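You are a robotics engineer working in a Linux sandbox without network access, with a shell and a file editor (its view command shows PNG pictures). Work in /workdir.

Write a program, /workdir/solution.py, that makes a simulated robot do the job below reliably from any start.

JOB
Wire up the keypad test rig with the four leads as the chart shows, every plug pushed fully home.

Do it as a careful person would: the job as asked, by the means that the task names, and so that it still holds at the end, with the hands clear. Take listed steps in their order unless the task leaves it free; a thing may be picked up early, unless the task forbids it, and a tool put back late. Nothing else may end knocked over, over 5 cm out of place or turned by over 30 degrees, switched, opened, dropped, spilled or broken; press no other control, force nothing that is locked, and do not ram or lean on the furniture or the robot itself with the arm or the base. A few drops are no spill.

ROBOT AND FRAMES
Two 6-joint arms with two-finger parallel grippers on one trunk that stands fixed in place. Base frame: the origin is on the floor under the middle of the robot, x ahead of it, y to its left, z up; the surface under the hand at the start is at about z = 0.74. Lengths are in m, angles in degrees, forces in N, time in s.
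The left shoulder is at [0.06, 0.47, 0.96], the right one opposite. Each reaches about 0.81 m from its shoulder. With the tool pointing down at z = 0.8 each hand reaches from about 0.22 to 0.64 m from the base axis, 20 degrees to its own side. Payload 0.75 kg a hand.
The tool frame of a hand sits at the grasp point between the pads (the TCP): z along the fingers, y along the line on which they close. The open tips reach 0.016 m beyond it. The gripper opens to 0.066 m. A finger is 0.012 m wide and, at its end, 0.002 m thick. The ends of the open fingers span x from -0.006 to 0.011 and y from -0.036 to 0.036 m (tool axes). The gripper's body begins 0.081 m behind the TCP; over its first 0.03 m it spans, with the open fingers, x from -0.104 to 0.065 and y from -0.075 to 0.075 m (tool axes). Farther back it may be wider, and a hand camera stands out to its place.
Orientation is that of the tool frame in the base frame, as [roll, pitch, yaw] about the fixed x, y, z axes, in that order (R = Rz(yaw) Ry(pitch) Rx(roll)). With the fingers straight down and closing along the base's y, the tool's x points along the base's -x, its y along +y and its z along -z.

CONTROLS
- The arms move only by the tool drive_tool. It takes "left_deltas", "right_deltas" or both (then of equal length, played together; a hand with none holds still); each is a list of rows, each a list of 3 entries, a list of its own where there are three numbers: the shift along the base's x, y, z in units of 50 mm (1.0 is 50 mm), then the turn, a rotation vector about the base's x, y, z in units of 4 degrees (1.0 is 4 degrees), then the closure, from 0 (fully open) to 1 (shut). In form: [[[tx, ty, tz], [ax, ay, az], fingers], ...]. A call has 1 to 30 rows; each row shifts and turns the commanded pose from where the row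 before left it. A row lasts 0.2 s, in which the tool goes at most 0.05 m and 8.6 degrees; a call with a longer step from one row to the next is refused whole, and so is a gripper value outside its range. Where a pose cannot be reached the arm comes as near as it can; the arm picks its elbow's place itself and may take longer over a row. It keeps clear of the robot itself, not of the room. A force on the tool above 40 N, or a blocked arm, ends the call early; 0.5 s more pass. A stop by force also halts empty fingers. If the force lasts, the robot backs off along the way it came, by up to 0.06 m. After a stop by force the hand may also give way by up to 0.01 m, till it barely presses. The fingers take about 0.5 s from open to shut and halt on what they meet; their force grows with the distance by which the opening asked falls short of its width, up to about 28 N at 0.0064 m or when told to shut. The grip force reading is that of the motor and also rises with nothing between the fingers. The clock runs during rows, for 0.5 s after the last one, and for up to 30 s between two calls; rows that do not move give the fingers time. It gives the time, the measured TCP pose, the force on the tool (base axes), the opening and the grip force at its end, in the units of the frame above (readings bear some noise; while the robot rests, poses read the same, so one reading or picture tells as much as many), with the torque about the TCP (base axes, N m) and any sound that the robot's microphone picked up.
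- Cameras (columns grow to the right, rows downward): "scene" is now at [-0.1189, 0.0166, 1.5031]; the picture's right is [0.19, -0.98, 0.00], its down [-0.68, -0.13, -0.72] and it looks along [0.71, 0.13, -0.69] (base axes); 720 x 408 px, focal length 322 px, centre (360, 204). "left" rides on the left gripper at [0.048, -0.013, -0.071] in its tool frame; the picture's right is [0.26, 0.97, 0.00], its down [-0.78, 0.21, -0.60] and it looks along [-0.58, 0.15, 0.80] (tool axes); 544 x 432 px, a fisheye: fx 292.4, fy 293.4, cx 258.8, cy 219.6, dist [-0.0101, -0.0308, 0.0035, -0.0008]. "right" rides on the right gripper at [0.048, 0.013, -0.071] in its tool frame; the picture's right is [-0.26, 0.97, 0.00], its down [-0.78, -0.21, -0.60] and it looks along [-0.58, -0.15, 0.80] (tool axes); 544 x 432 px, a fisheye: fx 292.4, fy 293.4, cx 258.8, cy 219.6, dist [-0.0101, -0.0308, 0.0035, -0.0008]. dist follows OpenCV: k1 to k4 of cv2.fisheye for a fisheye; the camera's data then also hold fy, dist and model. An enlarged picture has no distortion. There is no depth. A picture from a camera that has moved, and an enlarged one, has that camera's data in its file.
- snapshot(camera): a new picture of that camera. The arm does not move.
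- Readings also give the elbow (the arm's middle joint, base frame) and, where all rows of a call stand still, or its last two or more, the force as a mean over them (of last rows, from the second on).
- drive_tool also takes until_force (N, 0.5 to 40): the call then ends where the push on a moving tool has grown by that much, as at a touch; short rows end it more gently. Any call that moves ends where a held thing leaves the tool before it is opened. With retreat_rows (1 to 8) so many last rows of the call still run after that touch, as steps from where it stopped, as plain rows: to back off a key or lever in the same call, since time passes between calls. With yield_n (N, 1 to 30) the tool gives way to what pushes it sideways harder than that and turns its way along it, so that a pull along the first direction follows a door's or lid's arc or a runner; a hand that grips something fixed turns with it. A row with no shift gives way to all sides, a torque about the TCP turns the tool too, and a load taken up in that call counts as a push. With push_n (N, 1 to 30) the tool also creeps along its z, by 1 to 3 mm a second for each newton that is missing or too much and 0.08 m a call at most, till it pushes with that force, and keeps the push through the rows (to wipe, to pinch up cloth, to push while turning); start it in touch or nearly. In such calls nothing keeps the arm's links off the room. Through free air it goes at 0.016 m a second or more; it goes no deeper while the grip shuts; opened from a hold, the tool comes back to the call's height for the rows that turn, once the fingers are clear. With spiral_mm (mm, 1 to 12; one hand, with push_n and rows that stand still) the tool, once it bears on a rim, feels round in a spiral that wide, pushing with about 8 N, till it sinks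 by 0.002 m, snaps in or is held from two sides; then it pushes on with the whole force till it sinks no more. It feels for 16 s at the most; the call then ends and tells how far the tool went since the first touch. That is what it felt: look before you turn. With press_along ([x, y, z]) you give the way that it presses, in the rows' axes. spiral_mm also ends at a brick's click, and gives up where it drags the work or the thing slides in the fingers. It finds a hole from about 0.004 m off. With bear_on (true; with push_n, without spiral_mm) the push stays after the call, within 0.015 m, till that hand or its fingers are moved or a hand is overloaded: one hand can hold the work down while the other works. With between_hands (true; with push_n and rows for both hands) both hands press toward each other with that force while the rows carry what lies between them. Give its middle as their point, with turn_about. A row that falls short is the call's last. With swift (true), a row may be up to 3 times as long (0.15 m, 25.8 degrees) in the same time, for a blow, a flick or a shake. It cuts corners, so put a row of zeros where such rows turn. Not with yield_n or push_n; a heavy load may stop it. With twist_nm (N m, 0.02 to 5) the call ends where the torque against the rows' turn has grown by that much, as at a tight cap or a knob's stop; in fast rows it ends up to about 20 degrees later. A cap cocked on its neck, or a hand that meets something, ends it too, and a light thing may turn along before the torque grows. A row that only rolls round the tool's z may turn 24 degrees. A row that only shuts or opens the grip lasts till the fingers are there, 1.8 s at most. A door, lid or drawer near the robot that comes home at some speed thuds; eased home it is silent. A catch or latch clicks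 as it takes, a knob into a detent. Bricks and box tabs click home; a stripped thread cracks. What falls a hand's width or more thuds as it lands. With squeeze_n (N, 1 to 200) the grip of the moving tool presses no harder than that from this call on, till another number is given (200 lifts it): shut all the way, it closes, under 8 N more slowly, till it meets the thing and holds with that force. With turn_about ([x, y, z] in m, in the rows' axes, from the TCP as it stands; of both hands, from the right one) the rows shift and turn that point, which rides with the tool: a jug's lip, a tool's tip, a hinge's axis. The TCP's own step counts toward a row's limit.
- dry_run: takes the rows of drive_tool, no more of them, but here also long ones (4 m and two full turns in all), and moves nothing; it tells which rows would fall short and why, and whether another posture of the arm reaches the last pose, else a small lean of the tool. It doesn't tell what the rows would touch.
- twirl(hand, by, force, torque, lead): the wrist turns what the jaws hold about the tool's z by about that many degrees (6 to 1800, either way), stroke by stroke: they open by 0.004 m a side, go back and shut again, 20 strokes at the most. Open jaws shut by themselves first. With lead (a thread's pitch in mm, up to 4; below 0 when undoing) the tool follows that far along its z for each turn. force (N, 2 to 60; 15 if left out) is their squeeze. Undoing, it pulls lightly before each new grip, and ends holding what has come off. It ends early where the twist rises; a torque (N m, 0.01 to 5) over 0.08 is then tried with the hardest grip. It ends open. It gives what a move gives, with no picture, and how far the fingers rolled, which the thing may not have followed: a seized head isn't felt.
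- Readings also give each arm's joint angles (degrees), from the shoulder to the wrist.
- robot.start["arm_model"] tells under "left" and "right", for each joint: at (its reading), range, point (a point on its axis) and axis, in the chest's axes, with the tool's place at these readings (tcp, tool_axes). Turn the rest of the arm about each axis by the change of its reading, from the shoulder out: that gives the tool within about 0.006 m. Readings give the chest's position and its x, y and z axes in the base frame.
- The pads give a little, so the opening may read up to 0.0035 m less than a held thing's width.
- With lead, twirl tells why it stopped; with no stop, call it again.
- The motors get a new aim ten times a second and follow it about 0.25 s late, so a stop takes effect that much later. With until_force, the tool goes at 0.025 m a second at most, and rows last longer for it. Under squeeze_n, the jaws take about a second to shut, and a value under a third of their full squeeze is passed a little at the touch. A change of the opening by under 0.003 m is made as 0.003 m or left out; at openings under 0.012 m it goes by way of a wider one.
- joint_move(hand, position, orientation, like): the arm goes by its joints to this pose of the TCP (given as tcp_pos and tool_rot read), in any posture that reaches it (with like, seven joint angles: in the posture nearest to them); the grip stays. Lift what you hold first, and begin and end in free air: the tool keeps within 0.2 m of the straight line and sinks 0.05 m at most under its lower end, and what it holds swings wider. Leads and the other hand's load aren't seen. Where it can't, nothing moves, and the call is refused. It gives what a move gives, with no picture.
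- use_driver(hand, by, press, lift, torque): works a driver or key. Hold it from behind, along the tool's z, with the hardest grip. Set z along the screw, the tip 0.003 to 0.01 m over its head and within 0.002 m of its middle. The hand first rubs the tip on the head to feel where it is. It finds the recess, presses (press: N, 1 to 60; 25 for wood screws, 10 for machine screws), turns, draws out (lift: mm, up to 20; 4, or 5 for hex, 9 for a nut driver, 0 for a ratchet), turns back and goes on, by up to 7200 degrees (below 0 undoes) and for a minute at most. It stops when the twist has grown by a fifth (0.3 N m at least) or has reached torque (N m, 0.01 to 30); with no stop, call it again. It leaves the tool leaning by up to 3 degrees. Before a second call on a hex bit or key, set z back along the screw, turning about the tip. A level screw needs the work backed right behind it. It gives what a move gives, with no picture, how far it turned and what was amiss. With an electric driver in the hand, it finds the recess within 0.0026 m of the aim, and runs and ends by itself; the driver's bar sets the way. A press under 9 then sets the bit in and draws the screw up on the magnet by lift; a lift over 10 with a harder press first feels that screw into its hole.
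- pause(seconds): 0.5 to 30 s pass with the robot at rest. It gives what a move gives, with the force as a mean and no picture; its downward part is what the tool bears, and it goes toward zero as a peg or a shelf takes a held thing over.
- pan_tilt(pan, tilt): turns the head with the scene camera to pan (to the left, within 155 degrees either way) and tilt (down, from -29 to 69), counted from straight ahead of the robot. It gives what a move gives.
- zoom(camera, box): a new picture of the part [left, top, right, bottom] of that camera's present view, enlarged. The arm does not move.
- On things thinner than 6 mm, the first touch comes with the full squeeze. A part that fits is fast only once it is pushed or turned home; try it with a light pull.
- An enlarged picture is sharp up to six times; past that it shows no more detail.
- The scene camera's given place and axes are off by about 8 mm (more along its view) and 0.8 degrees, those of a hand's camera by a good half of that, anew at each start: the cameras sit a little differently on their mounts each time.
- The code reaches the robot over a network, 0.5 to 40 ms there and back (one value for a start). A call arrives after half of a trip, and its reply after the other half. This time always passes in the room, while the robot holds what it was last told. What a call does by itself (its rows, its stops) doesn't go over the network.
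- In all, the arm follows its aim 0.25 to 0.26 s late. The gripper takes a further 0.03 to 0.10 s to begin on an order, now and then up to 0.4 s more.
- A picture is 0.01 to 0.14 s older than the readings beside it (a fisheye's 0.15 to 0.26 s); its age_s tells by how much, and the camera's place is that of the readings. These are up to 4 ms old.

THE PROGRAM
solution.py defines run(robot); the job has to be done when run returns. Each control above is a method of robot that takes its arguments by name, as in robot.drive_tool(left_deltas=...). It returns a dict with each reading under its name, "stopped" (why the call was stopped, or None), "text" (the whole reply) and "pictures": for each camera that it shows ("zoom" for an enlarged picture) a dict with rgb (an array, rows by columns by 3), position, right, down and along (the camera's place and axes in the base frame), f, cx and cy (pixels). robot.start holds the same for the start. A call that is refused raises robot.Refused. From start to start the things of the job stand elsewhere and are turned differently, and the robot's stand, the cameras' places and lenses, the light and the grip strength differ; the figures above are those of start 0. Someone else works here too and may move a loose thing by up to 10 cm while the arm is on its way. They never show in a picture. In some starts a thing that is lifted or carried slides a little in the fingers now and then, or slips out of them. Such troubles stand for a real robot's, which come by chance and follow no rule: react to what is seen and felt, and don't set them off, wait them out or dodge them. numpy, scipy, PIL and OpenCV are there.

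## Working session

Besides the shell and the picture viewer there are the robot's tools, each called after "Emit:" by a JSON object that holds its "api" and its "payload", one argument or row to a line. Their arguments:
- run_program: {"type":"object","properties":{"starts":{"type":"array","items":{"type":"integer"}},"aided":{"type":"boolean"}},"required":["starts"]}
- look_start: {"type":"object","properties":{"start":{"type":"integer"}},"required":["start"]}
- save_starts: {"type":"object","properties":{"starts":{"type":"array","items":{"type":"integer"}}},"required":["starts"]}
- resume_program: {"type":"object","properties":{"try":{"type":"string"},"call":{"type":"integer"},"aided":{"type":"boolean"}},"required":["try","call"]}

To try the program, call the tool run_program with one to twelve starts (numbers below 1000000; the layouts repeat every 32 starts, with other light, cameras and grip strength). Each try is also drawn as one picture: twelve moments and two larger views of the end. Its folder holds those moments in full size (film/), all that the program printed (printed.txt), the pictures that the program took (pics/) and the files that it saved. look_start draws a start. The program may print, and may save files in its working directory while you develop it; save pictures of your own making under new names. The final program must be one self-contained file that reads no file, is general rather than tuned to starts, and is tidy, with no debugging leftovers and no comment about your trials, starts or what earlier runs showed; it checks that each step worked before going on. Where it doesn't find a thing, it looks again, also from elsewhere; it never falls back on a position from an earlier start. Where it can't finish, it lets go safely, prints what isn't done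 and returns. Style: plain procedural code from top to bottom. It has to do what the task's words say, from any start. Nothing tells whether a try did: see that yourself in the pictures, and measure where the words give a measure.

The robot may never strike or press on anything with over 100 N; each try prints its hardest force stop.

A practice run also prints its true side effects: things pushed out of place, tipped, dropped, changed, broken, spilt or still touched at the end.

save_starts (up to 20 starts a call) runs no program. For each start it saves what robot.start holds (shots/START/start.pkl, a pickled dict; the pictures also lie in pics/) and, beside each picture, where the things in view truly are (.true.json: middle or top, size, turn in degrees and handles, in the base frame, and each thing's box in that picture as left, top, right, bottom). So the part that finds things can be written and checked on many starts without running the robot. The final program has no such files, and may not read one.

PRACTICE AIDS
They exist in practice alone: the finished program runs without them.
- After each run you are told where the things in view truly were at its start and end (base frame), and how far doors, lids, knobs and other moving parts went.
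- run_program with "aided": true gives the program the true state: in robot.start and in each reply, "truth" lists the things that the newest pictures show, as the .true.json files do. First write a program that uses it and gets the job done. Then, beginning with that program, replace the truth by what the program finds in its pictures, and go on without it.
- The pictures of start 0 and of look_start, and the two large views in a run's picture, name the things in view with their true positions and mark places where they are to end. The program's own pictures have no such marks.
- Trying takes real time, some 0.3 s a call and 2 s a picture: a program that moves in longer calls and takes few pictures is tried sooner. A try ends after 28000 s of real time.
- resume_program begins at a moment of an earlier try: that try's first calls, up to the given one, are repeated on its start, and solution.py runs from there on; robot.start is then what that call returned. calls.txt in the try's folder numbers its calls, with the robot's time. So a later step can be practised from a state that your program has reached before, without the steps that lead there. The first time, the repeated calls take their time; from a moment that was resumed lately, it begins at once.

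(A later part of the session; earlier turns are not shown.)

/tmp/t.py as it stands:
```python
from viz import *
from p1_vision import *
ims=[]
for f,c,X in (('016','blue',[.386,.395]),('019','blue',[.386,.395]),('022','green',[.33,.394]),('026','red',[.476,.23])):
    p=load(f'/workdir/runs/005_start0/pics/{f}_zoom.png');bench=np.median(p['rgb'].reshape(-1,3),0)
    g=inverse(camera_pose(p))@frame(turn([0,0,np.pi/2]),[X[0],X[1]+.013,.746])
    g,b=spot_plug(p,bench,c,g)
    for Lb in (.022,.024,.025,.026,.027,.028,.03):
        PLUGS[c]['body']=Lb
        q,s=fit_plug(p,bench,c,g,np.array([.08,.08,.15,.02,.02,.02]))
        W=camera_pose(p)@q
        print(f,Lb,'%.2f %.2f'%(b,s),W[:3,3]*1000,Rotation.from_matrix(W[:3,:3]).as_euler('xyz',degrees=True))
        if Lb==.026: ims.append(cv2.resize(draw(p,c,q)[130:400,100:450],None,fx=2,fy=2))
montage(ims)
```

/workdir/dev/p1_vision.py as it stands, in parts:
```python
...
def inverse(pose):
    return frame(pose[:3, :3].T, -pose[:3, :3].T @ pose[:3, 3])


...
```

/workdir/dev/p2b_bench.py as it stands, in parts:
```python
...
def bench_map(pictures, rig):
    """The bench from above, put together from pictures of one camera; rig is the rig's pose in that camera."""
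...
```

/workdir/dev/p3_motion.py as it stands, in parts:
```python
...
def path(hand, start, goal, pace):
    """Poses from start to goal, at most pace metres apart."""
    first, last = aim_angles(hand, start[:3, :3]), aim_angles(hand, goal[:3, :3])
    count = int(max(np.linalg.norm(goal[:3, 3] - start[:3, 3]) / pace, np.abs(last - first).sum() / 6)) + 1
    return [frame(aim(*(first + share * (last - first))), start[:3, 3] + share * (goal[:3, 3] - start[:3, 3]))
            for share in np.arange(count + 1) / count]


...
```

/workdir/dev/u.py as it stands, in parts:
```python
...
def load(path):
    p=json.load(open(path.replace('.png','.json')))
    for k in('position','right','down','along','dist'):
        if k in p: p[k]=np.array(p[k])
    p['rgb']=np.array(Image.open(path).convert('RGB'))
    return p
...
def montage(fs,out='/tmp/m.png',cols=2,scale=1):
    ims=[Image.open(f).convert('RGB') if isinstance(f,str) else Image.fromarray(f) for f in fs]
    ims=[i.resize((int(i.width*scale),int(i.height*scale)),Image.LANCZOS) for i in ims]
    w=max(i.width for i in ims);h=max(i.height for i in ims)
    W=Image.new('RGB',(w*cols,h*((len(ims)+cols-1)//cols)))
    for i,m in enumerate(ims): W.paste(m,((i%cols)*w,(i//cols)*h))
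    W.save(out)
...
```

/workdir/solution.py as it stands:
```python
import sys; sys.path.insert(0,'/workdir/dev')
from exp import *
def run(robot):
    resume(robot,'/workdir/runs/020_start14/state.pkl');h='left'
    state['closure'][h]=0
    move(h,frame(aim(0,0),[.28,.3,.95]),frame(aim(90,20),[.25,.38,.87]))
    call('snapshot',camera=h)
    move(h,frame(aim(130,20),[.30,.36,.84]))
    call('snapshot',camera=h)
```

```bash
cd /workdir/dev; cat p3_motion.py p4_job.py exp.py dbg.py u.py
```

```text
from p2_rig import *

SIDE = {"left": 1, "right": -1}
OPEN_GAP = 0.066
FINGERS_DOWN = np.diag([-1.0, 1.0, -1.0])
JOINTS = [0, 1, 3, 4, 5, 6]
LEVERS = np.array([1, 1, 1, 0.2, 0.2, 0.2])
# How far friction lets each joint trail its command (rad), and each joint's stiffness (N m / rad).
DEAD_BAND = np.radians([0.27, 0.52, 0.5, 0.08, 0.08, 0.2])
STIFFNESS = np.array([230, 230, 280, 145, 145, 40])
state = {}


def call(control, **arguments):
    reply = getattr(state["robot"], control)(**arguments)
    if "left_tcp_pos" in reply and "right_tcp_pos" in reply:
        state["reading"] = reply
    return reply


def tool_pose(hand):
    reading = state["reading"]
    return frame(Rotation.from_euler("xyz", reading[hand + "_tool_rot"], degrees=True).as_matrix(),
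                 reading[hand + "_tcp_pos"])


def arm_chain(hand, angles):
    """Pose of the tool at these joint angles, and its Jacobian (shift in m and turn in rad for each joint's rad)."""
    model = state["robot"].start["arm_model"][hand]
    link, axes, points = frame(np.eye(3), state["reading"]["chest position"]), [], []
    for joint in JOINTS:
        axis, point = np.array(model["axis"][joint]), np.array(model["point"][joint])
        axes.append(link[:3, :3] @ axis)
        points.append(apply(link, point))
        swing = turn(axis * np.radians(angles[joint] - model["at"][joint]))
        link = link @ frame(swing, point - swing @ point)
    pose = link @ frame(np.transpose(model["tool_axes"]), model["tcp"])
    return pose, np.vstack([np.cross(axes, pose[:3, 3] - points).T, np.transpose(axes)])


def jacobian(hand):
    return arm_chain(hand, state["reading"][hand + "_joint angles"])[1]


def joint_step(matrix, step):
    weighted = matrix * LEVERS[:, None]
    return np.linalg.solve(weighted.T @ weighted + 1e-5 * np.eye(6), weighted.T @ (LEVERS * step))


def difference(start, goal):
    return np.r_[goal[:3, 3] - start[:3, 3], turn_vector(goal[:3, :3] @ start[:3, :3].T)]


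def finger_gap(hand):
    return state["reading"][hand + "_finger_gap"]


def aim(heading, tilt, roll=0.0):
    """Tool axes with the fingers tilted toward a heading and closing across it (degrees)."""
    return Rotation.from_euler("ZXY", [heading, roll, -tilt], degrees=True).as_matrix() @ FINGERS_DOWN


def aim_angles(hand, rotation):
    """Heading, tilt and roll of tool axes, with the heading inside the range of that hand's wrist."""
    heading, roll, tilt = Rotation.from_matrix(rotation @ FINGERS_DOWN).as_euler("ZXY", degrees=True)
    lowest = -180 - 35 * SIDE[hand]
    return np.array([(heading - lowest) % 360 + lowest, -tilt, roll])


def path(hand, start, goal, pace):
    """Poses from start to goal, at most pace metres apart."""
    first, last = aim_angles(hand, start[:3, :3]), aim_angles(hand, goal[:3, :3])
    count = int(max(np.linalg.norm(goal[:3, 3] - start[:3, 3]) / pace, np.abs(last - first).sum() / 6)) + 1
    return [frame(aim(*(first + share * (last - first))), start[:3, 3] + share * (goal[:3, 3] - start[:3, 3]))
            for share in np.arange(count + 1) / count]


def drive(hand, steps, **options):
    """Plays steps (shift in m, turn in rad) with the hand's present closure, and follows how the joints trail."""
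    rows = [[(step[:3] / 0.05).tolist(), (np.degrees(step[3:]) / 4).tolist(), state["closure"][hand]]
            for step in np.array(steps, float)]
    for first in range(0, len(rows), 30):
        reply = call("drive_tool", **{hand + "_deltas": rows[first:first + 30]}, **options)
        if reply["stopped"]:
            state["trail"][hand] = np.zeros(6)
            return reply
    matrix = jacobian(hand)
    for step in steps:
        state["trail"][hand] = np.clip(state["trail"][hand] + joint_step(matrix, step), -DEAD_BAND, DEAD_BAND)
    return reply


def rest(rows):
    return [np.zeros(6)] * rows


def move(hand, *goals, pace=0.025, **options):
    """Moves the hand through the goals, reckoned from where it is read to be."""
    poses = [tool_pose(hand)]
    for goal in goals:
        poses += path(hand, poses[-1], goal, pace)[1:]
    return drive(hand, [difference(a, b) for a, b in zip(poses, poses[1:])] + rest(1), **options)


def creep(hand, goal):
    """A short, exact move: the command first takes up the dead band of each joint that has to turn."""
    step, matrix = difference(tool_pose(hand), goal), jacobian(hand)
    turns = joint_step(matrix, step)
    take_up = (DEAD_BAND * np.sign(turns) - state["trail"][hand]) * np.clip(np.abs(turns) / np.radians(0.06), 0, 1)
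    count = int(np.linalg.norm(step * LEVERS) / 0.004) + 1
    return drive(hand, [matrix @ take_up] + [step / count] * count + rest(1))


def shifted(pose, shift):
    return frame(pose[:3, :3], pose[:3, 3] + shift)


def set_gap(hand, gap):
    state["closure"][hand] = float(np.clip(1 - gap / OPEN_GAP, 0, 1))
    return drive(hand, rest(3))


def close_up(camera, point, half):
    """An enlarged picture that shows half metres around a point given in the camera's axes."""
    lens = state["lens"][camera]
    size = np.array(lens["rgb"].shape[1::-1])
    extent = lens["f"] * half / np.linalg.norm(point) * (size / size[1] if camera == "scene" else np.ones(2))
    extent = np.minimum(extent * max(1.0, size[0] / 12 / extent[0]), size / 2)
    middle = np.clip(project(lens, point), extent, size - extent)
    return call("zoom", camera=camera, box=np.r_[middle - extent, middle + extent].round(1).tolist())["pictures"]["zoom"]


def hand_camera(hand):
    """Pose of a hand's camera in the frame of that hand's readings."""
    return tool_pose(hand) @ inverse(state["mount"][hand])
from p3_motion import *

PARKED = {"left": frame(aim(0, 0), [0.24, 0.50, 1.0]), "right": frame(aim(0, 0), [0.26, -0.38, 1.0])}
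HAND_WAIT = {"left": [0.27, 0.40, 0.90], "right": [0.27, -0.12, 0.90]}


def debug(*a, **k):
    pass


def calibrate(hand):
    """Finds how the hand's camera sits to its fingertips, and the colour of the bench in that camera."""
    nominal = state["mount"][hand]
    for shift in ([0, 0, 0], [0.03, -0.05 * SIDE[hand], 0], [0.0, -0.1 * SIDE[hand], 0.02]):
        state["closure"][hand] = 0.4
        move(hand, frame(aim(0, 0), np.add(HAND_WAIT[hand], shift)))
        set_gap(hand, 0.04)
        picture = close_up(hand, apply(nominal, [0, 0, 0.008]), 0.045)
        rgb = picture["rgb"].astype(np.float32)
        bench = np.median(rgb[100:220, 140:400].reshape(-1, 3), axis=0)
        dark = np.clip(3 - 4 * rgb.mean(2) / bench.mean(), 0, 1).astype(np.float32)
        shape = finger_shape(finger_gap(hand))
        guess, _ = spot_shape(picture, dark, shape, nominal)
        mount, share = fit_shape(picture, dark, shape, guess, np.array([0.005] * 3 + [0.01] * 3),
                                 (0.005, 0.003, 0.0015, 0.0008, 0.0005))
        debug("mount", hand, share, (inverse(nominal) @ mount)[:3, 3] * 1000, bench)
        if share > 0.6:
            state["mount"][hand], state["bench"][hand] = mount, bench
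            return True
    return False


def survey_rig():
    """Finds the boxes, learns their fronts and reads the chart, all with the head's camera."""
    sketch, patches = sketch_faces()
    for pan, tilt in ((12, 46), (0, 42), (25, 44), (-20, 44), (45, 44)):
        call("pan_tilt", pan=pan, tilt=tilt)
        wide = state["lens"]["scene"] = call("snapshot", camera="scene")["pictures"]["scene"]
        place, likely = spot_rig(wide, sketch)
        if likely < 0.5:
            continue
        guess = inverse(camera_pose(wide)) @ frame(np.eye(3), place)
        pictures = [close_up("scene", apply(guess, [0, box[0], 0.02]), 0.095) for box in BOXES]
        seen, points = fit_faces(pictures, guess, np.full(6, 0.03), detail(sketch, 1.6), patches, (40, 12, 5, 4), 0.5, 1.6)
        if len(points) < 0.8 * len(patches):
            continue
        wiring = chart_wiring(close_up("scene", apply(seen, [0.28, 0.04, 0.23]), 0.2), seen)
        if wiring is None:
            continue
        face = face_view(pictures[0], seen)
        for picture, (middle, width, *_) in list(zip(pictures, BOXES))[1:]:
            column = int(texel(middle + width / 2 + 0.01, 0)[0])
            face[:, column:] = face_view(picture, seen)[:, column:]
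        known = detail(face)
        printed = np.zeros(FACE_SIZE, np.uint8)
        for u, v, w, h in patches[:-len(SOCKETS)]:
            printed[v - h + 4:v + h - 3, u - w + 4:u + w - 3] = 1
        corners = cv2.goodFeaturesToTrack(known, 400, 0.02, 9, mask=printed, blockSize=9).reshape(-1, 2)
        marks = np.vstack([np.hstack([corners.astype(int), np.full((len(corners), 2), 10)]), patches[-len(SOCKETS):]])
        sockets = {name: face_point(patch[:2] + peak(likeness(known, detail(sketch), patch, 3))[1])
                   for name, patch in zip(SOCKETS, patches[-len(SOCKETS):])}
        rig = camera_pose(wide) @ seen
        rig = frame(turn(turn_vector(rig[:3, :3]) * UP), [*place[:2], TABLE_Z + SOCKET_HEIGHT])
        floor = np.stack(np.meshgrid(np.arange(-0.25, -0.03, 0.01), np.arange(-0.2, 0.35, 0.01), [-SOCKET_HEIGHT]), -1)
        state["bench"]["scene"] = np.median(sample(wide["rgb"], project(wide, apply(seen, floor[:, :, 0]))), axis=(0, 1))
        state.update(rig=rig, scene=rig @ inverse(seen), face=known, marks=marks, sockets=sockets, wiring=wiring)
        debug("rig", rig[:3, 3] * 1000, np.degrees(turn_vector(rig[:3, :3])), len(marks), wiring)
        return True
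    return False


def begin(robot):
    state.clear()
    state.update(robot=robot, reading=robot.start, closure={"left": 0.0, "right": 0.0},
                 trail={"left": np.zeros(6), "right": np.zeros(6)}, lens=dict(robot.start["pictures"]), bench={})
    state["mount"] = {hand: inverse(camera_pose(state["lens"][hand])) @ tool_pose(hand) for hand in SIDE}
    move("right", PARKED["right"])
    if not calibrate("left"):
        return False
    move("left", PARKED["left"])
    return survey_rig()


def see_plug(hand, colour, guess, half, sigma, search=True):
    """Looks at a plug with a hand's camera; gives its pose in that hand's frame and how well it fits."""
    camera = hand_camera(hand)
    guess = inverse(camera) @ guess
    picture = close_up(hand, apply(guess, [-0.014, 0, 0]), half)
    score = colour_score(picture["rgb"], state["bench"][hand], colour)
    shape = plug_shape(colour)
    if search:
        guess, _ = spot_shape(picture, score, shape, guess)
    pose, share = fit_shape(picture, score, shape, guess, np.array(sigma))
    debug("plug", colour, share, show=(picture, colour, pose))
    return camera @ pose, share


def see_rig(hand, guess, point, half, sigma, reaches):
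    """Looks at the box fronts with a hand's camera; gives the rig's pose in that hand's frame and the points seen."""
    camera = hand_camera(hand)
    guess = inverse(camera) @ guess
    picture = close_up(hand, apply(guess, point), half)
    pose, points = fit_faces([picture], guess, np.array(sigma), state["face"], state["marks"], reaches, 0.75)
    debug("rig", len(points), show=(picture, points, pose))
    return camera @ pose, points


def grasp_pose(tilt, height=0.0):
    """The tool in the plug's frame, with the fingers' lower corners at a height over the bench."""
    rotation = aim(0, tilt)
    return frame(rotation, np.array([-0.020, 0, height - 0.006]) - rotation @ [0.007, 0, 0.016])
import pickle
import p4_job as J
from p4_job import *
import dbg; from dbg import pp,extra
debug=dbg.install(J)
def st(h,tag): r=state['reading'];debug(tag,pp(tool_pose(h)),r[h+'_contact_force'],'%.4f'%r[h+'_finger_gap'],r[h+'_gripper_force'],r['stopped'],extra(r))
def tplug(cam,c,near):
    r=call('snapshot',camera=cam)
    T=r['truth'];T=T['things'] if isinstance(T,dict) else T
    t=min([t for t in T if t['name']==c+' plug'],key=lambda t:np.linalg.norm(np.array(t['centre'])-near))
    return np.array(t['centre']),t.get('yaw'),t.get('tilt')
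def resume(robot,f):
    o=pickle.load(open(f,'rb'));state.update(o[0]);state['robot']=robot;state['reading']=robot.start
    state.setdefault('trail',{h:np.zeros(6) for h in SIDE})
    if 'arm_model' not in robot.start: robot.start['arm_model']=pickle.load(open('/workdir/shots/0/start.pkl','rb'))['arm_model']
    return o[1:]
def save(*a,f='state.pkl'): pickle.dump(({k:v for k,v in state.items() if k!='robot'},*a),open(f,'wb'))
def true_pose(h,c):
    p,yaw,tilt=tplug(h,c,tool_pose(h)[:3,3])
    R=turn([0,0,np.radians(yaw+90)])@turn([0,np.radians(90-tilt),0])
    L=PLUGS[c]['pin'];P=frame(R,p+R@[(L+.038)/2-L,0,0])
    print('   true tip',apply(P,[L,0,0])*1000,'yaw',yaw+90,'tilt',tilt)
    return P
import sys,pickle,numpy as np,cv2
from PIL import Image
np.set_printoptions(precision=1,suppress=True,linewidth=200)
def install(J):
    import viz
    viz.V=J
    n=[0]
    def debug(*a,show=None,**k):
        tag=''
        if show is not None:
            p,what,pose=show;n[0]+=1;tag='#%03d'%n[0]
            if isinstance(what,str): im=viz.draw(p,what,pose)
            else:
                im=p['rgb'].copy()
                for q in J.project(p,J.apply(pose,what)): cv2.circle(im,(int(q[0]),int(q[1])),3,(0,255,255),-1)
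                for s in J.state['sockets'].values():
                    q=J.project(p,J.apply(pose,s)).clip(-999,9999);cv2.drawMarker(im,(int(q[0]),int(q[1])),(255,255,0),cv2.MARKER_CROSS,14)
            cv2.putText(im,tag,(5,22),0,.8,(255,255,255),2)
            Image.fromarray(im).save('d%03d.jpg'%n[0],quality=88)
            pickle.dump((dict(p),what,pose,dict(J.state['bench']),dict(J.state['mount'])),open('d%03d.pkl'%n[0],'wb'))
        print('%6.1f'%J.state['reading']['t'],tag,*['%.2f'%x if isinstance(x,float) else x for x in a])
    J.debug=debug
    return debug
def pp(T):
    from scipy.spatial.transform import Rotation
    return '%s mm %s deg'%(T[:3,3]*1000,Rotation.from_matrix(T[:3,:3]).as_euler('xyz',degrees=True))
def extra(r):
    return [l for l in r['text'].split('\n') if not l.startswith(('left_','right_','t:','chest','head pan','left joints','right joints','truth'))]
import json,numpy as np,cv2
from PIL import Image
def load(path):
    p=json.load(open(path.replace('.png','.json')))
    for k in('position','right','down','along','dist'):
        if k in p: p[k]=np.array(p[k])
    p['rgb']=np.array(Image.open(path).convert('RGB'))
    return p
def ray(p,u,v):
    d=p['right']*(u-p['cx'])/p['f']+p['down']*(v-p['cy'])/p['f']+p['along']
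    return d/np.linalg.norm(d)
def onz(p,u,v,z=0.74):
    d=ray(p,u,v); return p['position']+d*(z-p['position'][2])/d[2]
def montage(fs,out='/tmp/m.png',cols=2,scale=1):
    ims=[Image.open(f).convert('RGB') if isinstance(f,str) else Image.fromarray(f) for f in fs]
    ims=[i.resize((int(i.width*scale),int(i.height*scale)),Image.LANCZOS) for i in ims]
    w=max(i.width for i in ims);h=max(i.height for i in ims)
    W=Image.new('RGB',(w*cols,h*((len(ims)+cols-1)//cols)))
    for i,m in enumerate(ims): W.paste(m,((i%cols)*w,(i//cols)*h))
    W.save(out)
def plot(series,size=(320,200),line=True,title=''):
    im=np.full((size[1],size[0],3),255,np.uint8)
    X=np.concatenate([s[0] for s in series]);Y=np.concatenate([s[1] for s in series])
    f=lambda x,y:(int(30+(x-X.min())/(np.ptp(X)+1e-9)*(size[0]-40)),int(size[1]-20-(y-Y.min())/(np.ptp(Y)+1e-9)*(size[1]-40)))
    for (x,y),c in zip(series,[(0,0,200),(200,0,0),(0,150,0),(150,0,150)]*3):
        P=[f(a,b) for a,b in zip(x,y)]
        for p in P: cv2.circle(im,p,2,c,-1)
        if line: cv2.polylines(im,[np.array(P)],False,c,1)
    cv2.putText(im,'%s y %.2f..%.2f'%(title,Y.min(),Y.max()),(2,12),0,.42,(0,0,0),1);cv2.putText(im,'x %.2f..%.2f'%(X.min(),X.max()),(60,size[1]-4),0,.42,(0,0,0),1)
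    return im
```

```bash
cd /workdir; cat dev/kin.py dev/viz.py dev/t.py; ls runs; ls runs/020_start0 runs/020_start0/pics runs/013_start0 | head -120; ls shots
```

```text
import pickle,numpy as np
from scipy.spatial.transform import Rotation as Ro
S=pickle.load(open('/workdir/shots/0/start.pkl','rb'))
IDX=[0,1,3,4,5,6]
def fk(hand,q,full=False):
    m=S['arm_model'][hand]
    R=np.eye(3);t=np.zeros(3);ax=[];pt=[]
    for i in IDX:
        a=np.array(m['axis'][i]);a=a/np.linalg.norm(a);p=np.array(m['point'][i])
        ax.append(R@a);pt.append(R@p+t+[0,0,.96])
        Ri=Ro.from_rotvec(a*np.radians(q[i]-m['at'][i])).as_matrix()
        t=t+R@(p-Ri@p);R=R@Ri
    P=R@np.array(m['tcp'])+t+[0,0,.96];T=R@np.array(m['tool_axes']).T
    if full: return P,T,np.array(ax),np.array(pt)
    return P,T
def ik(hand,P,T,q0=None):
    m=S['arm_model'][hand]
    q=np.array(m['at'] if q0 is None else q0,float)
    rng=np.array(m['range'])
    for it in range(100):
        p,R,ax,pt=fk(hand,q,True)
        e=np.r_[P-p,0.2*Ro.from_matrix(T@R.T).as_rotvec()]
        if np.linalg.norm(e)<2e-4: return q,True
        J=np.r_[np.cross(ax,p-pt).T,0.2*ax.T]
        d=J.T@np.linalg.solve(J@J.T+1e-4*np.eye(6),e)
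        d*=min(1,0.3/np.abs(d).max())
        q[IDX]+=np.degrees(d);q=np.clip(q,rng[:,0],rng[:,1])
    return q,False
def tool(yaw,tilt,roll=0):
    # plug axis heading yaw (0=+x); tilt of fingers toward plug tip
    R0=np.array([[-1,0,0],[0,1,0],[0,0,-1.]])
    return Ro.from_euler('z',yaw,degrees=True).as_matrix()@Ro.from_euler('x',roll,degrees=True).as_matrix()@Ro.from_euler('y',-tilt,degrees=True).as_matrix()@R0
if __name__=='__main__':
    np.set_printoptions(precision=1,suppress=True,linewidth=200)
    print(tool(0,30)[:,2])
    for tilt in (0,15,30,45):
        print('tilt',tilt)
        for y in (.45,.39,.29,.236,.14,.088,.036,-.018,-.06,-.11,-.16):
            print(y,*[ (q if ok else '-') for q,ok in [ik(h,np.array([.53,y,.78]),tool(0,tilt)) for h in('left','right')]])
    for tilt in (0,15,30,45):
      for yaw,ys in ((90,(.15,.2,.3,.4,.55)),(-90,(.1,.05,0,-.05,-.1,-.15,-.2,-.3))):
        print('pick tilt',tilt,'yaw',yaw,ys)
        for x in (.22,.3,.4,.5):
            print(x,*[''.join((h[0]+'%3d'%q[3] if ok else '   .') for h in('left','right') for q,ok in [ik(h,np.array([x,y,.746]),tool(yaw,tilt))])+' |' for y in ys])
import sys;sys.path.insert(0,'/workdir/dev')
from u import load,montage,Image
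import p1_vision as V, numpy as np, cv2
np.set_printoptions(precision=2,suppress=True,linewidth=200)
def draw(p,shape,pose,im=None,col=(255,0,255),marks=()):
    im=p['rgb'].copy() if im is None else im
    if isinstance(shape,str): marks=([V.PLUGS[shape]['pin'],0,0],);shape=V.plug_shape(shape)
    pts,n=V.outline(p,shape,pose,5)
    for q in V.project(p,V.apply(pose,pts)): cv2.circle(im,(int(round(q[0])),int(round(q[1]))),1,col,-1)
    for X in marks:
        q=V.project(p,V.apply(pose,X));cv2.drawMarker(im,(int(round(q[0])),int(round(q[1]))),col,cv2.MARKER_CROSS,12)
    return im
from p3_motion import *
from u import load
import pickle
np.set_printoptions(precision=3,suppress=True)
st=pickle.load(open('../runs/020_start14/state.pkl','rb'))[0]
P=[load('../runs/021_start14/pics/%03d_left.png'%i) for i in(20,22)]
for name,uv in (('top',[(441,497),(231,520)]),('bottom',[(444,412),(249,437)]),('plug',[(432,260),(322,331)]),('benchcorner',[(403,422),None]),('base plate',[(525,462),(338,531)])):
    if uv[1] is None: continue
    r=least_squares(lambda X:np.concatenate([project(p,apply(inverse(camera_pose(p)),X))-np.array(q)/1.6 for p,q in zip(P,uv)]),[.18,.6,.8])
    print(name,r.x,r.fun)
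002_start1
003_start0
004_start0
005_start0
006_start0
006_start10
006_start7
007_start10
008_start10
009_start0
009_start12
009_start2
009_start8
010_start0
011_start0
012_start0
013_start0
014_start0
015_start0
016_start0
016_start3
017_start0
018_start0
019_start0
020_start0
020_start1
020_start10
020_start12
020_start13
020_start14
020_start15
020_start2
020_start3
020_start4
020_start7
020_start8
021_start14
runs/013_start0:
calls.txt
d001.jpg
d001.pkl
d002.jpg
d002.pkl
film
film.png
pics
printed.txt
solution.py
state.pkl

runs/020_start0:
calls.txt
film
film.png
pics
printed.txt
solution.py
state.pkl

runs/020_start0/pics:
000_left.json
000_left.png
000_right.json
000_right.png
000_scene.json
000_scene.png
005_zoom.json
005_zoom.png
008_scene.json
008_scene.png
009_zoom.json
009_zoom.png
010_zoom.json
010_zoom.png
011_zoom.json
011_zoom.png
012_zoom.json
012_zoom.png
013_zoom.json
013_zoom.png
014_zoom.json
014_zoom.png
015_scene.json
015_scene.png
0
1
10
11
12
13
14
15
2
3
4
5
6
7
8
9
```

View /workdir/start0/pics/000_scene.png

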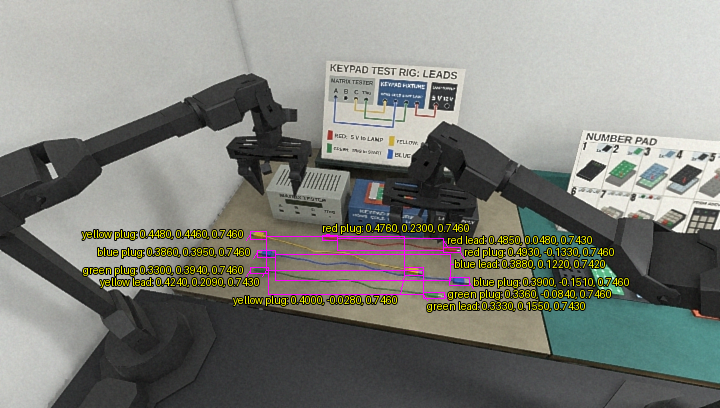

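```bash
cd /workdir/dev; cat > /tmp/a.py <<'E'
import sys;sys.path.insert(0,'/workdir/dev')
from p2b_bench import *
import p2b_bench, p2_rig
from u import *
import pickle
ims=[]
for s in (0,1,2,3,4,7,8,10,12,13,14,15):
    st,pics,truth=pickle.load(open('../runs/020_start%d/state.pkl'%s,'rb'))
    v=bench_map(pics,inverse(st['scene'])@st['rig'])
    cv2.putText(v,str(s)+' %.3f %.3f'%tuple(st['rig'][:2,3]),(5,310),0,.8,(255,255,255),2)
    ims.append(v)
montage(ims,cols=2,scale=.85)
E
python /tmp/a.py; cat ../runs/013_start0/solution.py; cat ../runs/019_start0/solution.py
```

```text
import sys; sys.path.insert(0,'/workdir/dev')
from exp import *
def run(robot):
    rig,held=resume(robot,'/workdir/runs/010_start0/state.pkl')
    h='left';c='blue'
    def servo(goal,n=4):
        for i in range(n):
            T=true_pose(h,c)
            P=tool_pose(h)@held
            D=frame(np.eye(3),goal-[.013,0,0])@inverse(T)
            move(h,frame(D[:3,:3]@P[:3,:3],P[:3,3]+goal-[.013,0,0]-T[:3,3])@inverse(held),pace=.01);st(h,'servo')
    servo(np.array([.515,.3933,.7852]),4);true_pose(h,c)
    see_plug(h,c,tool_pose(h)@held,.035,[.06,.06,.05,.005,.002,.005],False)
    save(rig,held)
    for i in range(9):
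        drive(h,[([.0025,0,0],[0,0,0])]*2+rest(2));st(h,'step');true_pose(h,c)
        if state['reading'][h+'_contact_force'][0]<-32: break
    see_plug(h,c,tool_pose(h)@held,.035,[.06,.06,.05,.005,.002,.005],False)
    move('right',frame(aim(0,0),[.28,-.1,1.0]),frame(aim(40,60),[.40,.04,.86]))
    close_up('right',apply(inverse(hand_camera('right'))@rig,state['sockets']['A']+[-.02,0,0]),.06)
import sys; sys.path.insert(0,'/workdir/dev')
from exp import *
import p3_motion as M
def run(robot):
    rig,held=resume(robot,'/workdir/runs/013_start0/state.pkl')
    h='left';c='blue'
    for n in (6,9,12,14,16,18,20):
        drive(h,rest(12),push_n=n,press_along=[1,0,0],yield_n=1);st(h,'push%d'%n);true_pose(h,c)
        if 'snap' in state['reading']['text'] or state['reading']['stopped']: break
    drive(h,rest(3));st(h,'rest');true_pose(h,c)
    drive(h,rest(8),yield_n=1);st(h,'yield');true_pose(h,c)
    set_gap(h,.03);st(h,'open');true_pose(h,c)
    move(h,shifted(tool_pose(h),[-.01,0,.04]));true_pose(h,c)
    P=tool_pose(h);B=M.DEAD_BAND.copy()
    for f in (0.01,.5,.65,.8):
      rng=np.random.default_rng(0);M.DEAD_BAND[:]=B*f;E=[]
      for k in range(8):
        G=shifted(P,rng.normal(0,.002,3));out=[]
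        for j in range(3):
            creep(h,G);out.append(difference(tool_pose(h),G)[:3]*1000)
        E.append(out)
      print(f,np.sqrt(np.mean(np.square(E),0)).round(2).tolist())
```

View /tmp/m.png

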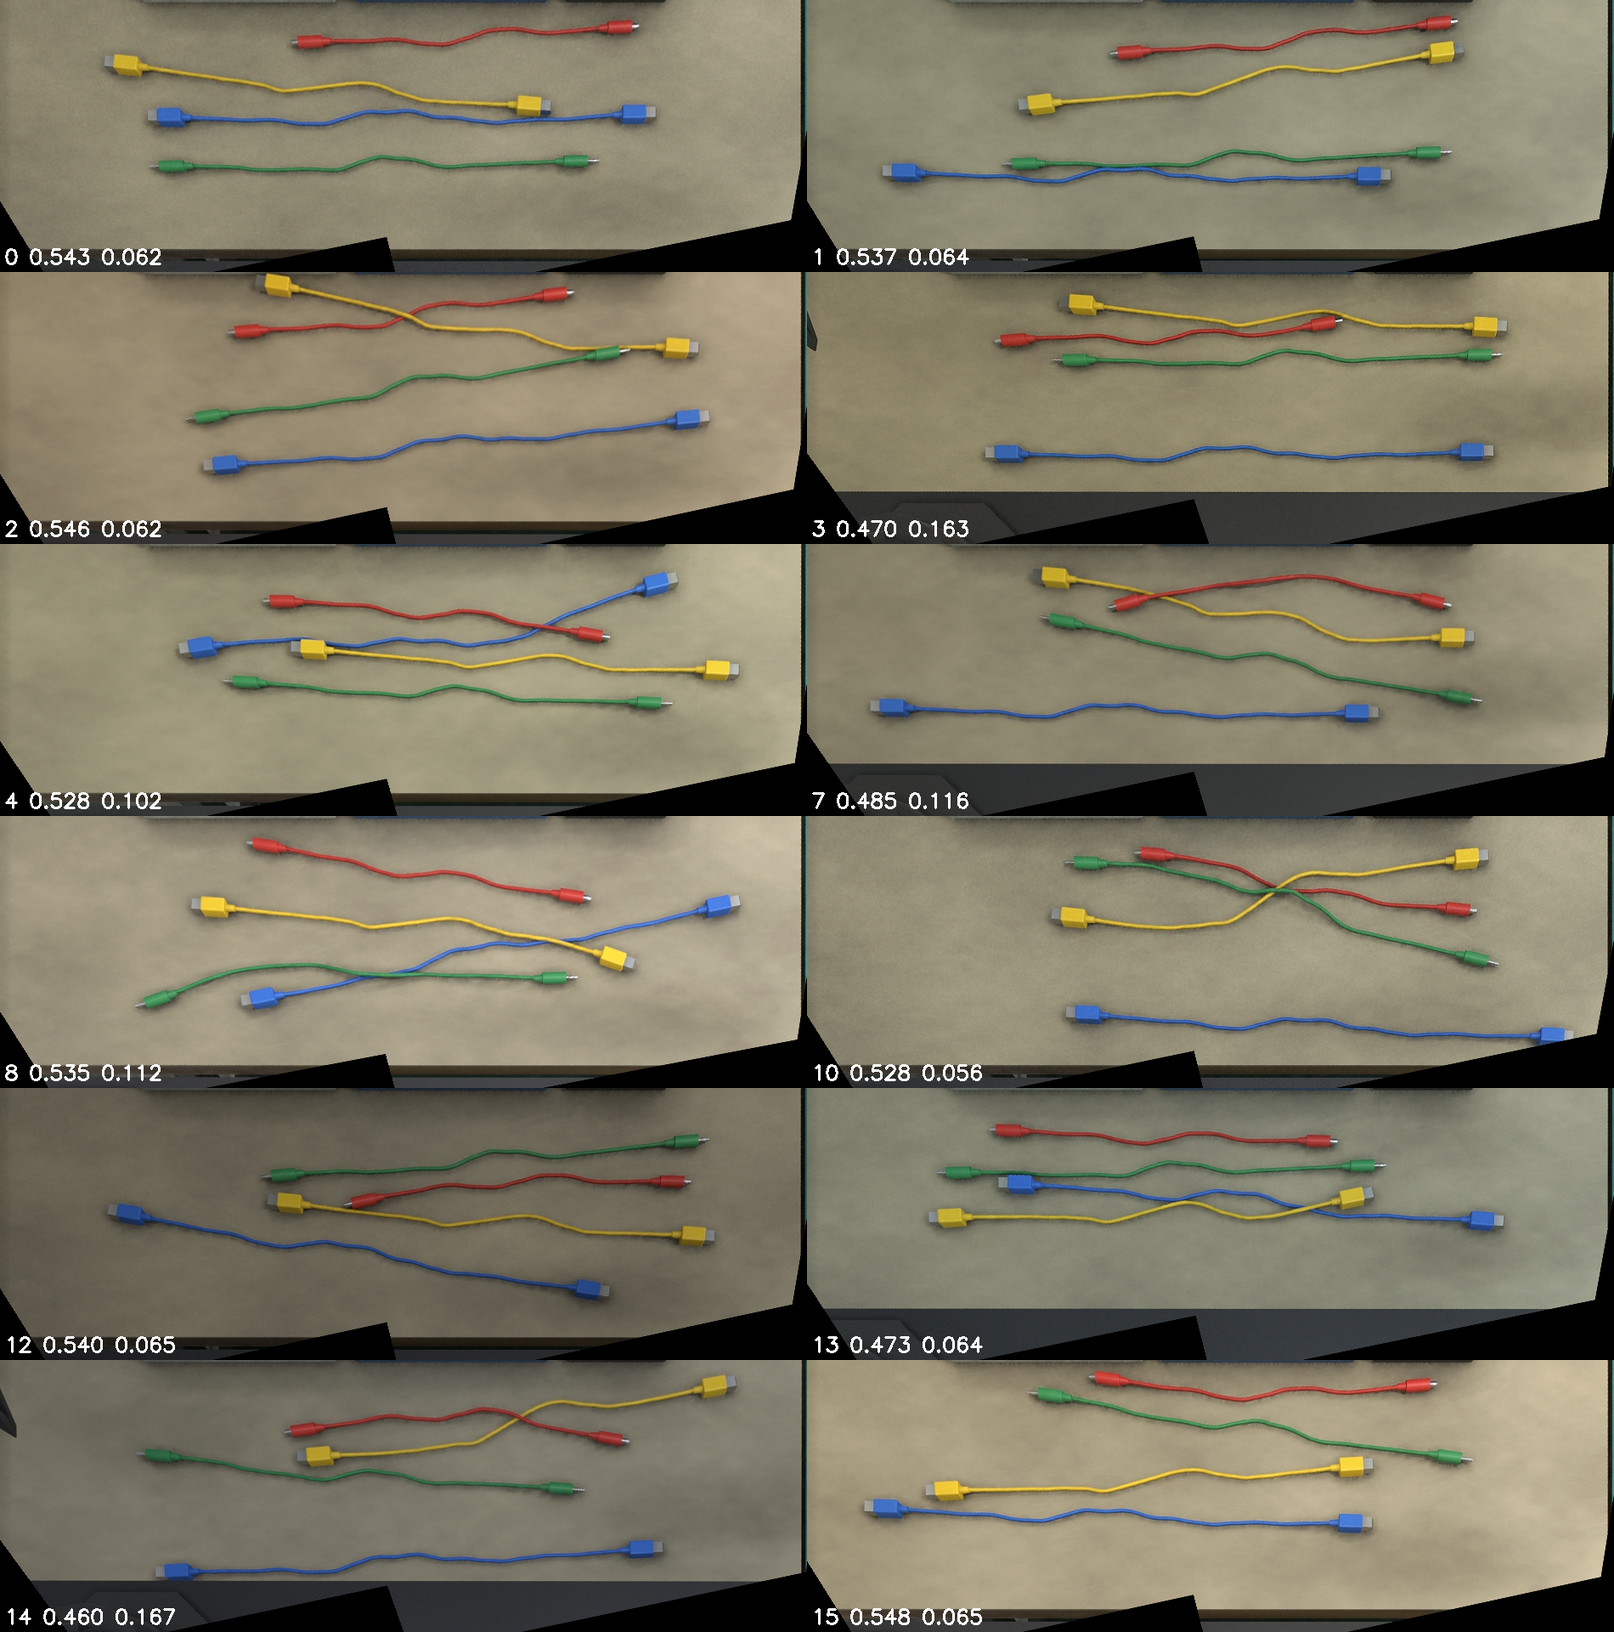

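```bash
cd /workdir/dev; ls ../runs/01[0234]_start0/d*.jpg; cat ../runs/010_start0/solution.py; cat ../runs/010_start0/printed.txt | cut -c1-220; python -c "
from u import *
import glob
montage(sorted(glob.glob('../runs/01[0234]_start0/d*.jpg')),cols=4,scale=.75)"
```

```text
../runs/010_start0/d001.jpg
../runs/010_start0/d002.jpg
../runs/010_start0/d003.jpg
../runs/010_start0/d004.jpg
../runs/010_start0/d005.jpg
../runs/010_start0/d006.jpg
../runs/010_start0/d007.jpg
../runs/010_start0/d008.jpg
../runs/010_start0/d009.jpg
../runs/010_start0/d010.jpg
../runs/010_start0/d011.jpg
../runs/010_start0/d012.jpg
../runs/010_start0/d013.jpg
../runs/010_start0/d014.jpg
../runs/012_start0/d001.jpg
../runs/012_start0/d002.jpg
../runs/012_start0/d003.jpg
../runs/013_start0/d001.jpg
../runs/013_start0/d002.jpg
../runs/014_start0/d001.jpg
../runs/014_start0/d002.jpg
../runs/014_start0/d003.jpg
../runs/014_start0/d004.jpg
import sys; sys.path.insert(0,'/workdir/dev')
import p4_job as J
from p4_job import *
import dbg; from dbg import pp,extra
def run(robot):
    debug=dbg.install(J)
    begin(robot);h='left';c='blue';sock='A'
    def st(tag): r=state['reading'];debug(tag,pp(tool_pose(h)),r[h+'_contact_force'],r[h+'_finger_gap'],r[h+'_gripper_force'],extra(r))
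    plug=frame(turn([0,0,np.pi/2]),[.386,.408,.746]);tilt=25
    state['closure'][h]=0.3
    move(h,shifted(plug@grasp_pose(tilt),[0,0,.12]))
    for up,half,gap in ((.05,.07,.045),(.025,.04,.032),(.014,.035,.028)):
        state['closure'][h]=1-gap/OPEN_GAP
        move(h,plug@grasp_pose(tilt,up))
        plug,s=see_plug(h,c,plug,half,[.06,.06,.15,.02,.02,.02]);debug(pp(plug),'| off',pp(inverse(plug)@tool_pose(h)@inverse(grasp_pose(tilt))))
    move(h,plug@grasp_pose(tilt,-0.001),pace=.004);st('down')
    plug,s=see_plug(h,c,plug,.03,[.04,.04,.1,.005,.005,.005],False);debug(pp(plug),'| off',pp(inverse(plug)@tool_pose(h)@inverse(grasp_pose(tilt))))
    move(h,plug@grasp_pose(tilt,-0.003),pace=.004);st('down')
    plug,s=see_plug(h,c,plug,.03,[.04,.04,.1,.005,.005,.005],False);debug(pp(plug),'| off',pp(inverse(plug)@tool_pose(h)@inverse(grasp_pose(tilt))))
    set_gap(h,0);st('shut')
    held=inverse(grasp_pose(tilt))
    plug,s=see_plug(h,c,tool_pose(h)@held,.028,[.06,.06,.05,.005,.002,.005]);held=inverse(tool_pose(h))@plug;debug('held',pp(grasp_pose(tilt)@held))
    move(h,shifted(tool_pose(h),[0,0,.06]));st('up')
    plug,s=see_plug(h,c,tool_pose(h)@held,.028,[.06,.06,.05,.005,.002,.005]);held=inverse(tool_pose(h))@plug;debug('held',pp(grasp_pose(tilt)@held))
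    rig=state['rig'];S=state['sockets'][sock]
    def at(back,up=0): return rig@frame(np.eye(3),S+[-back-PLUGS[c]['pin'],0,up])@inverse(held)
    move(h,at(.09,.01));st('front')
    rig,pts=see_rig(h,rig,S+[0,0,.02],.12,[.06]*3+[.015]*3,(60,16,5,4));debug(pp(rig))
    for back in (.04,.015,.008):
        move(h,at(back));st('near')
        plug,s=see_plug(h,c,tool_pose(h)@held,.028,[.06,.06,.05,.005,.002,.005],False);held=inverse(tool_pose(h))@plug;debug('held',pp(grasp_pose(tilt)@held))
        rig,pts=see_rig(h,rig,S+[0,0,.02],.06,[.02]*3+[.004]*3,(16,5,4));debug(pp(rig))
        debug('plug in rig',pp(shifted(inverse(rig)@tool_pose(h)@held,-S)))
    pickle=__import__('pickle');pickle.dump(({k:v for k,v in state.items() if k!='robot'},rig,held),open('state.pkl','wb'))
    call('snapshot',camera='scene')
   3.9  mount left 0.99 [2.18 1.3  2.05] [133. 125. 102.]
   9.1  mount right 0.97 [ 4.02 -2.24  1.12] [225. 216. 181.]
  13.4  rig [542.77  61.68 781.  ] [-0.  -0.   0.3] 207 {'red': ['LAMP', '5 V'], 'yellow': ['C', 'ROWS'], 'green': ['TRIG', 'START'], 'blue': ['A', 'COLS']}
  20.5 #001 plug blue 1.00
  20.5  [394.22 406.28 746.49] mm [-1.94 -1.9  86.42] deg | off [ 0.9   1.94 53.51] mm [1.52 2.17 3.9 ] deg
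  21.6 #002 plug blue 0.91
  21.6  [393.53 403.37 746.98] mm [-2.01 -1.11 86.08] deg | off [ 2.12 -0.98 24.01] mm [-0.04 -0.81  0.12] deg
  22.6 #003 plug blue 0.84
  22.6  [392.9  403.13 746.95] mm [-1.69 -1.09 86.22] deg | off [-0.01 -0.62 14.45] mm [-0.47  0.08 -0.23] deg
  24.2  down [388.9 383.1 758.6] mm [-178.2   26.4  -93.2] deg [-5.8, 1.5, 11.8] 0.03 0.20 []
  24.2 #004 plug blue 0.85
  24.2  [392.21 403.49 746.7 ] mm [-1.35 -1.73 86.17] deg | off [0.16 1.55 0.98] mm [-0.26  0.32 -0.12] deg
  25.4  down [389.5 383.1 758.1] mm [-178.3   26.8  -93.2] deg [-11.3, 2.3, 20.8] 0.03 0.00 []
  25.4 #005 plug blue 0.78
  25.4  [392.5  403.96 746.06] mm [-1.24 -2.01 86.09] deg | off [-0.2   1.24  1.27] mm [-0.28  0.2  -0.  ] deg
  26.9  shut [391.  382.7 758.2] mm [-178.2   26.9  -93.1] deg [-9.4, 2.4, 19.7] 0.01 27.80 []
  26.9 #006 plug blue 0.84
  26.9  held [-0.56  0.17 -0.28] mm [-0.4   1.18 -0.16] deg
  28.3  up [385.9 383.7 803.5] mm [-180.    27.1  -93.5] deg [-1.0, -0.4, -6.2] 0.01 28.30 []
  28.3 #007 plug blue 0.73
  28.3  held [ 1.38  1.16 -1.22] mm [ 0.56 -1.44  0.71] deg
  32.3  front [419.5 386.8 806.5] mm [-177.7   21.9 -179.7] deg [6.2, -2.3, -5.3] 0.01 28.00 []
  32.3 #008 rig 0
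  32.3  [542.77  61.68 781.  ] mm [0.  0.  0.3] deg
  33.5  near [462.3 388.8 795.3] mm [-179.5   23.2  179.5] deg [-7.2, 1.9, 3.0] 0.01 27.40 []
  33.5 #009 plug blue 0.87
  33.5  held [-0.81  0.22 -0.3 ] mm [-0.42  1.47  0.43] deg
  33.5 #010 rig 0
  33.5  [542.77  61.68 781.  ] mm [-0.   0.   0.3] deg
  33.5  plug in rig [-59.54  -0.66   1.89] mm [-0.87  3.27 -0.59] deg
  34.8  near [493.9 388.7 791.2] mm [179.4  26.5 179.6] deg [-8.7, 1.4, 3.9] 0.01 27.80 []
  34.8 #011 plug blue 0.81
  34.8  held [-0.86  0.28 -0.27] mm [-0.05  1.56  0.66] deg
  34.8 #012 rig 0
  34.8  [542.77  61.68 781.  ] mm [0.  0.  0.3] deg
  34.8  plug in rig [-27.31  -0.48  -1.05] mm [0.47 0.05 0.23] deg
  35.9  near [494.2 389.  789.5] mm [179.6  25.9 179.5] deg [-15.2, 0.8, 5.2] 0.01 27.60 []
  35.9 #013 plug blue 0.79
  35.9  held [-0.9   0.33 -0.25] mm [0.1  1.6  0.75] deg
  35.9 #014 rig 0
  35.9  [542.77  61.68 781.  ] mm [0.  0.  0.3] deg
  35.9  plug in rig [-27.16  -0.23  -2.94] mm [0.45 0.69 0.13] deg
```

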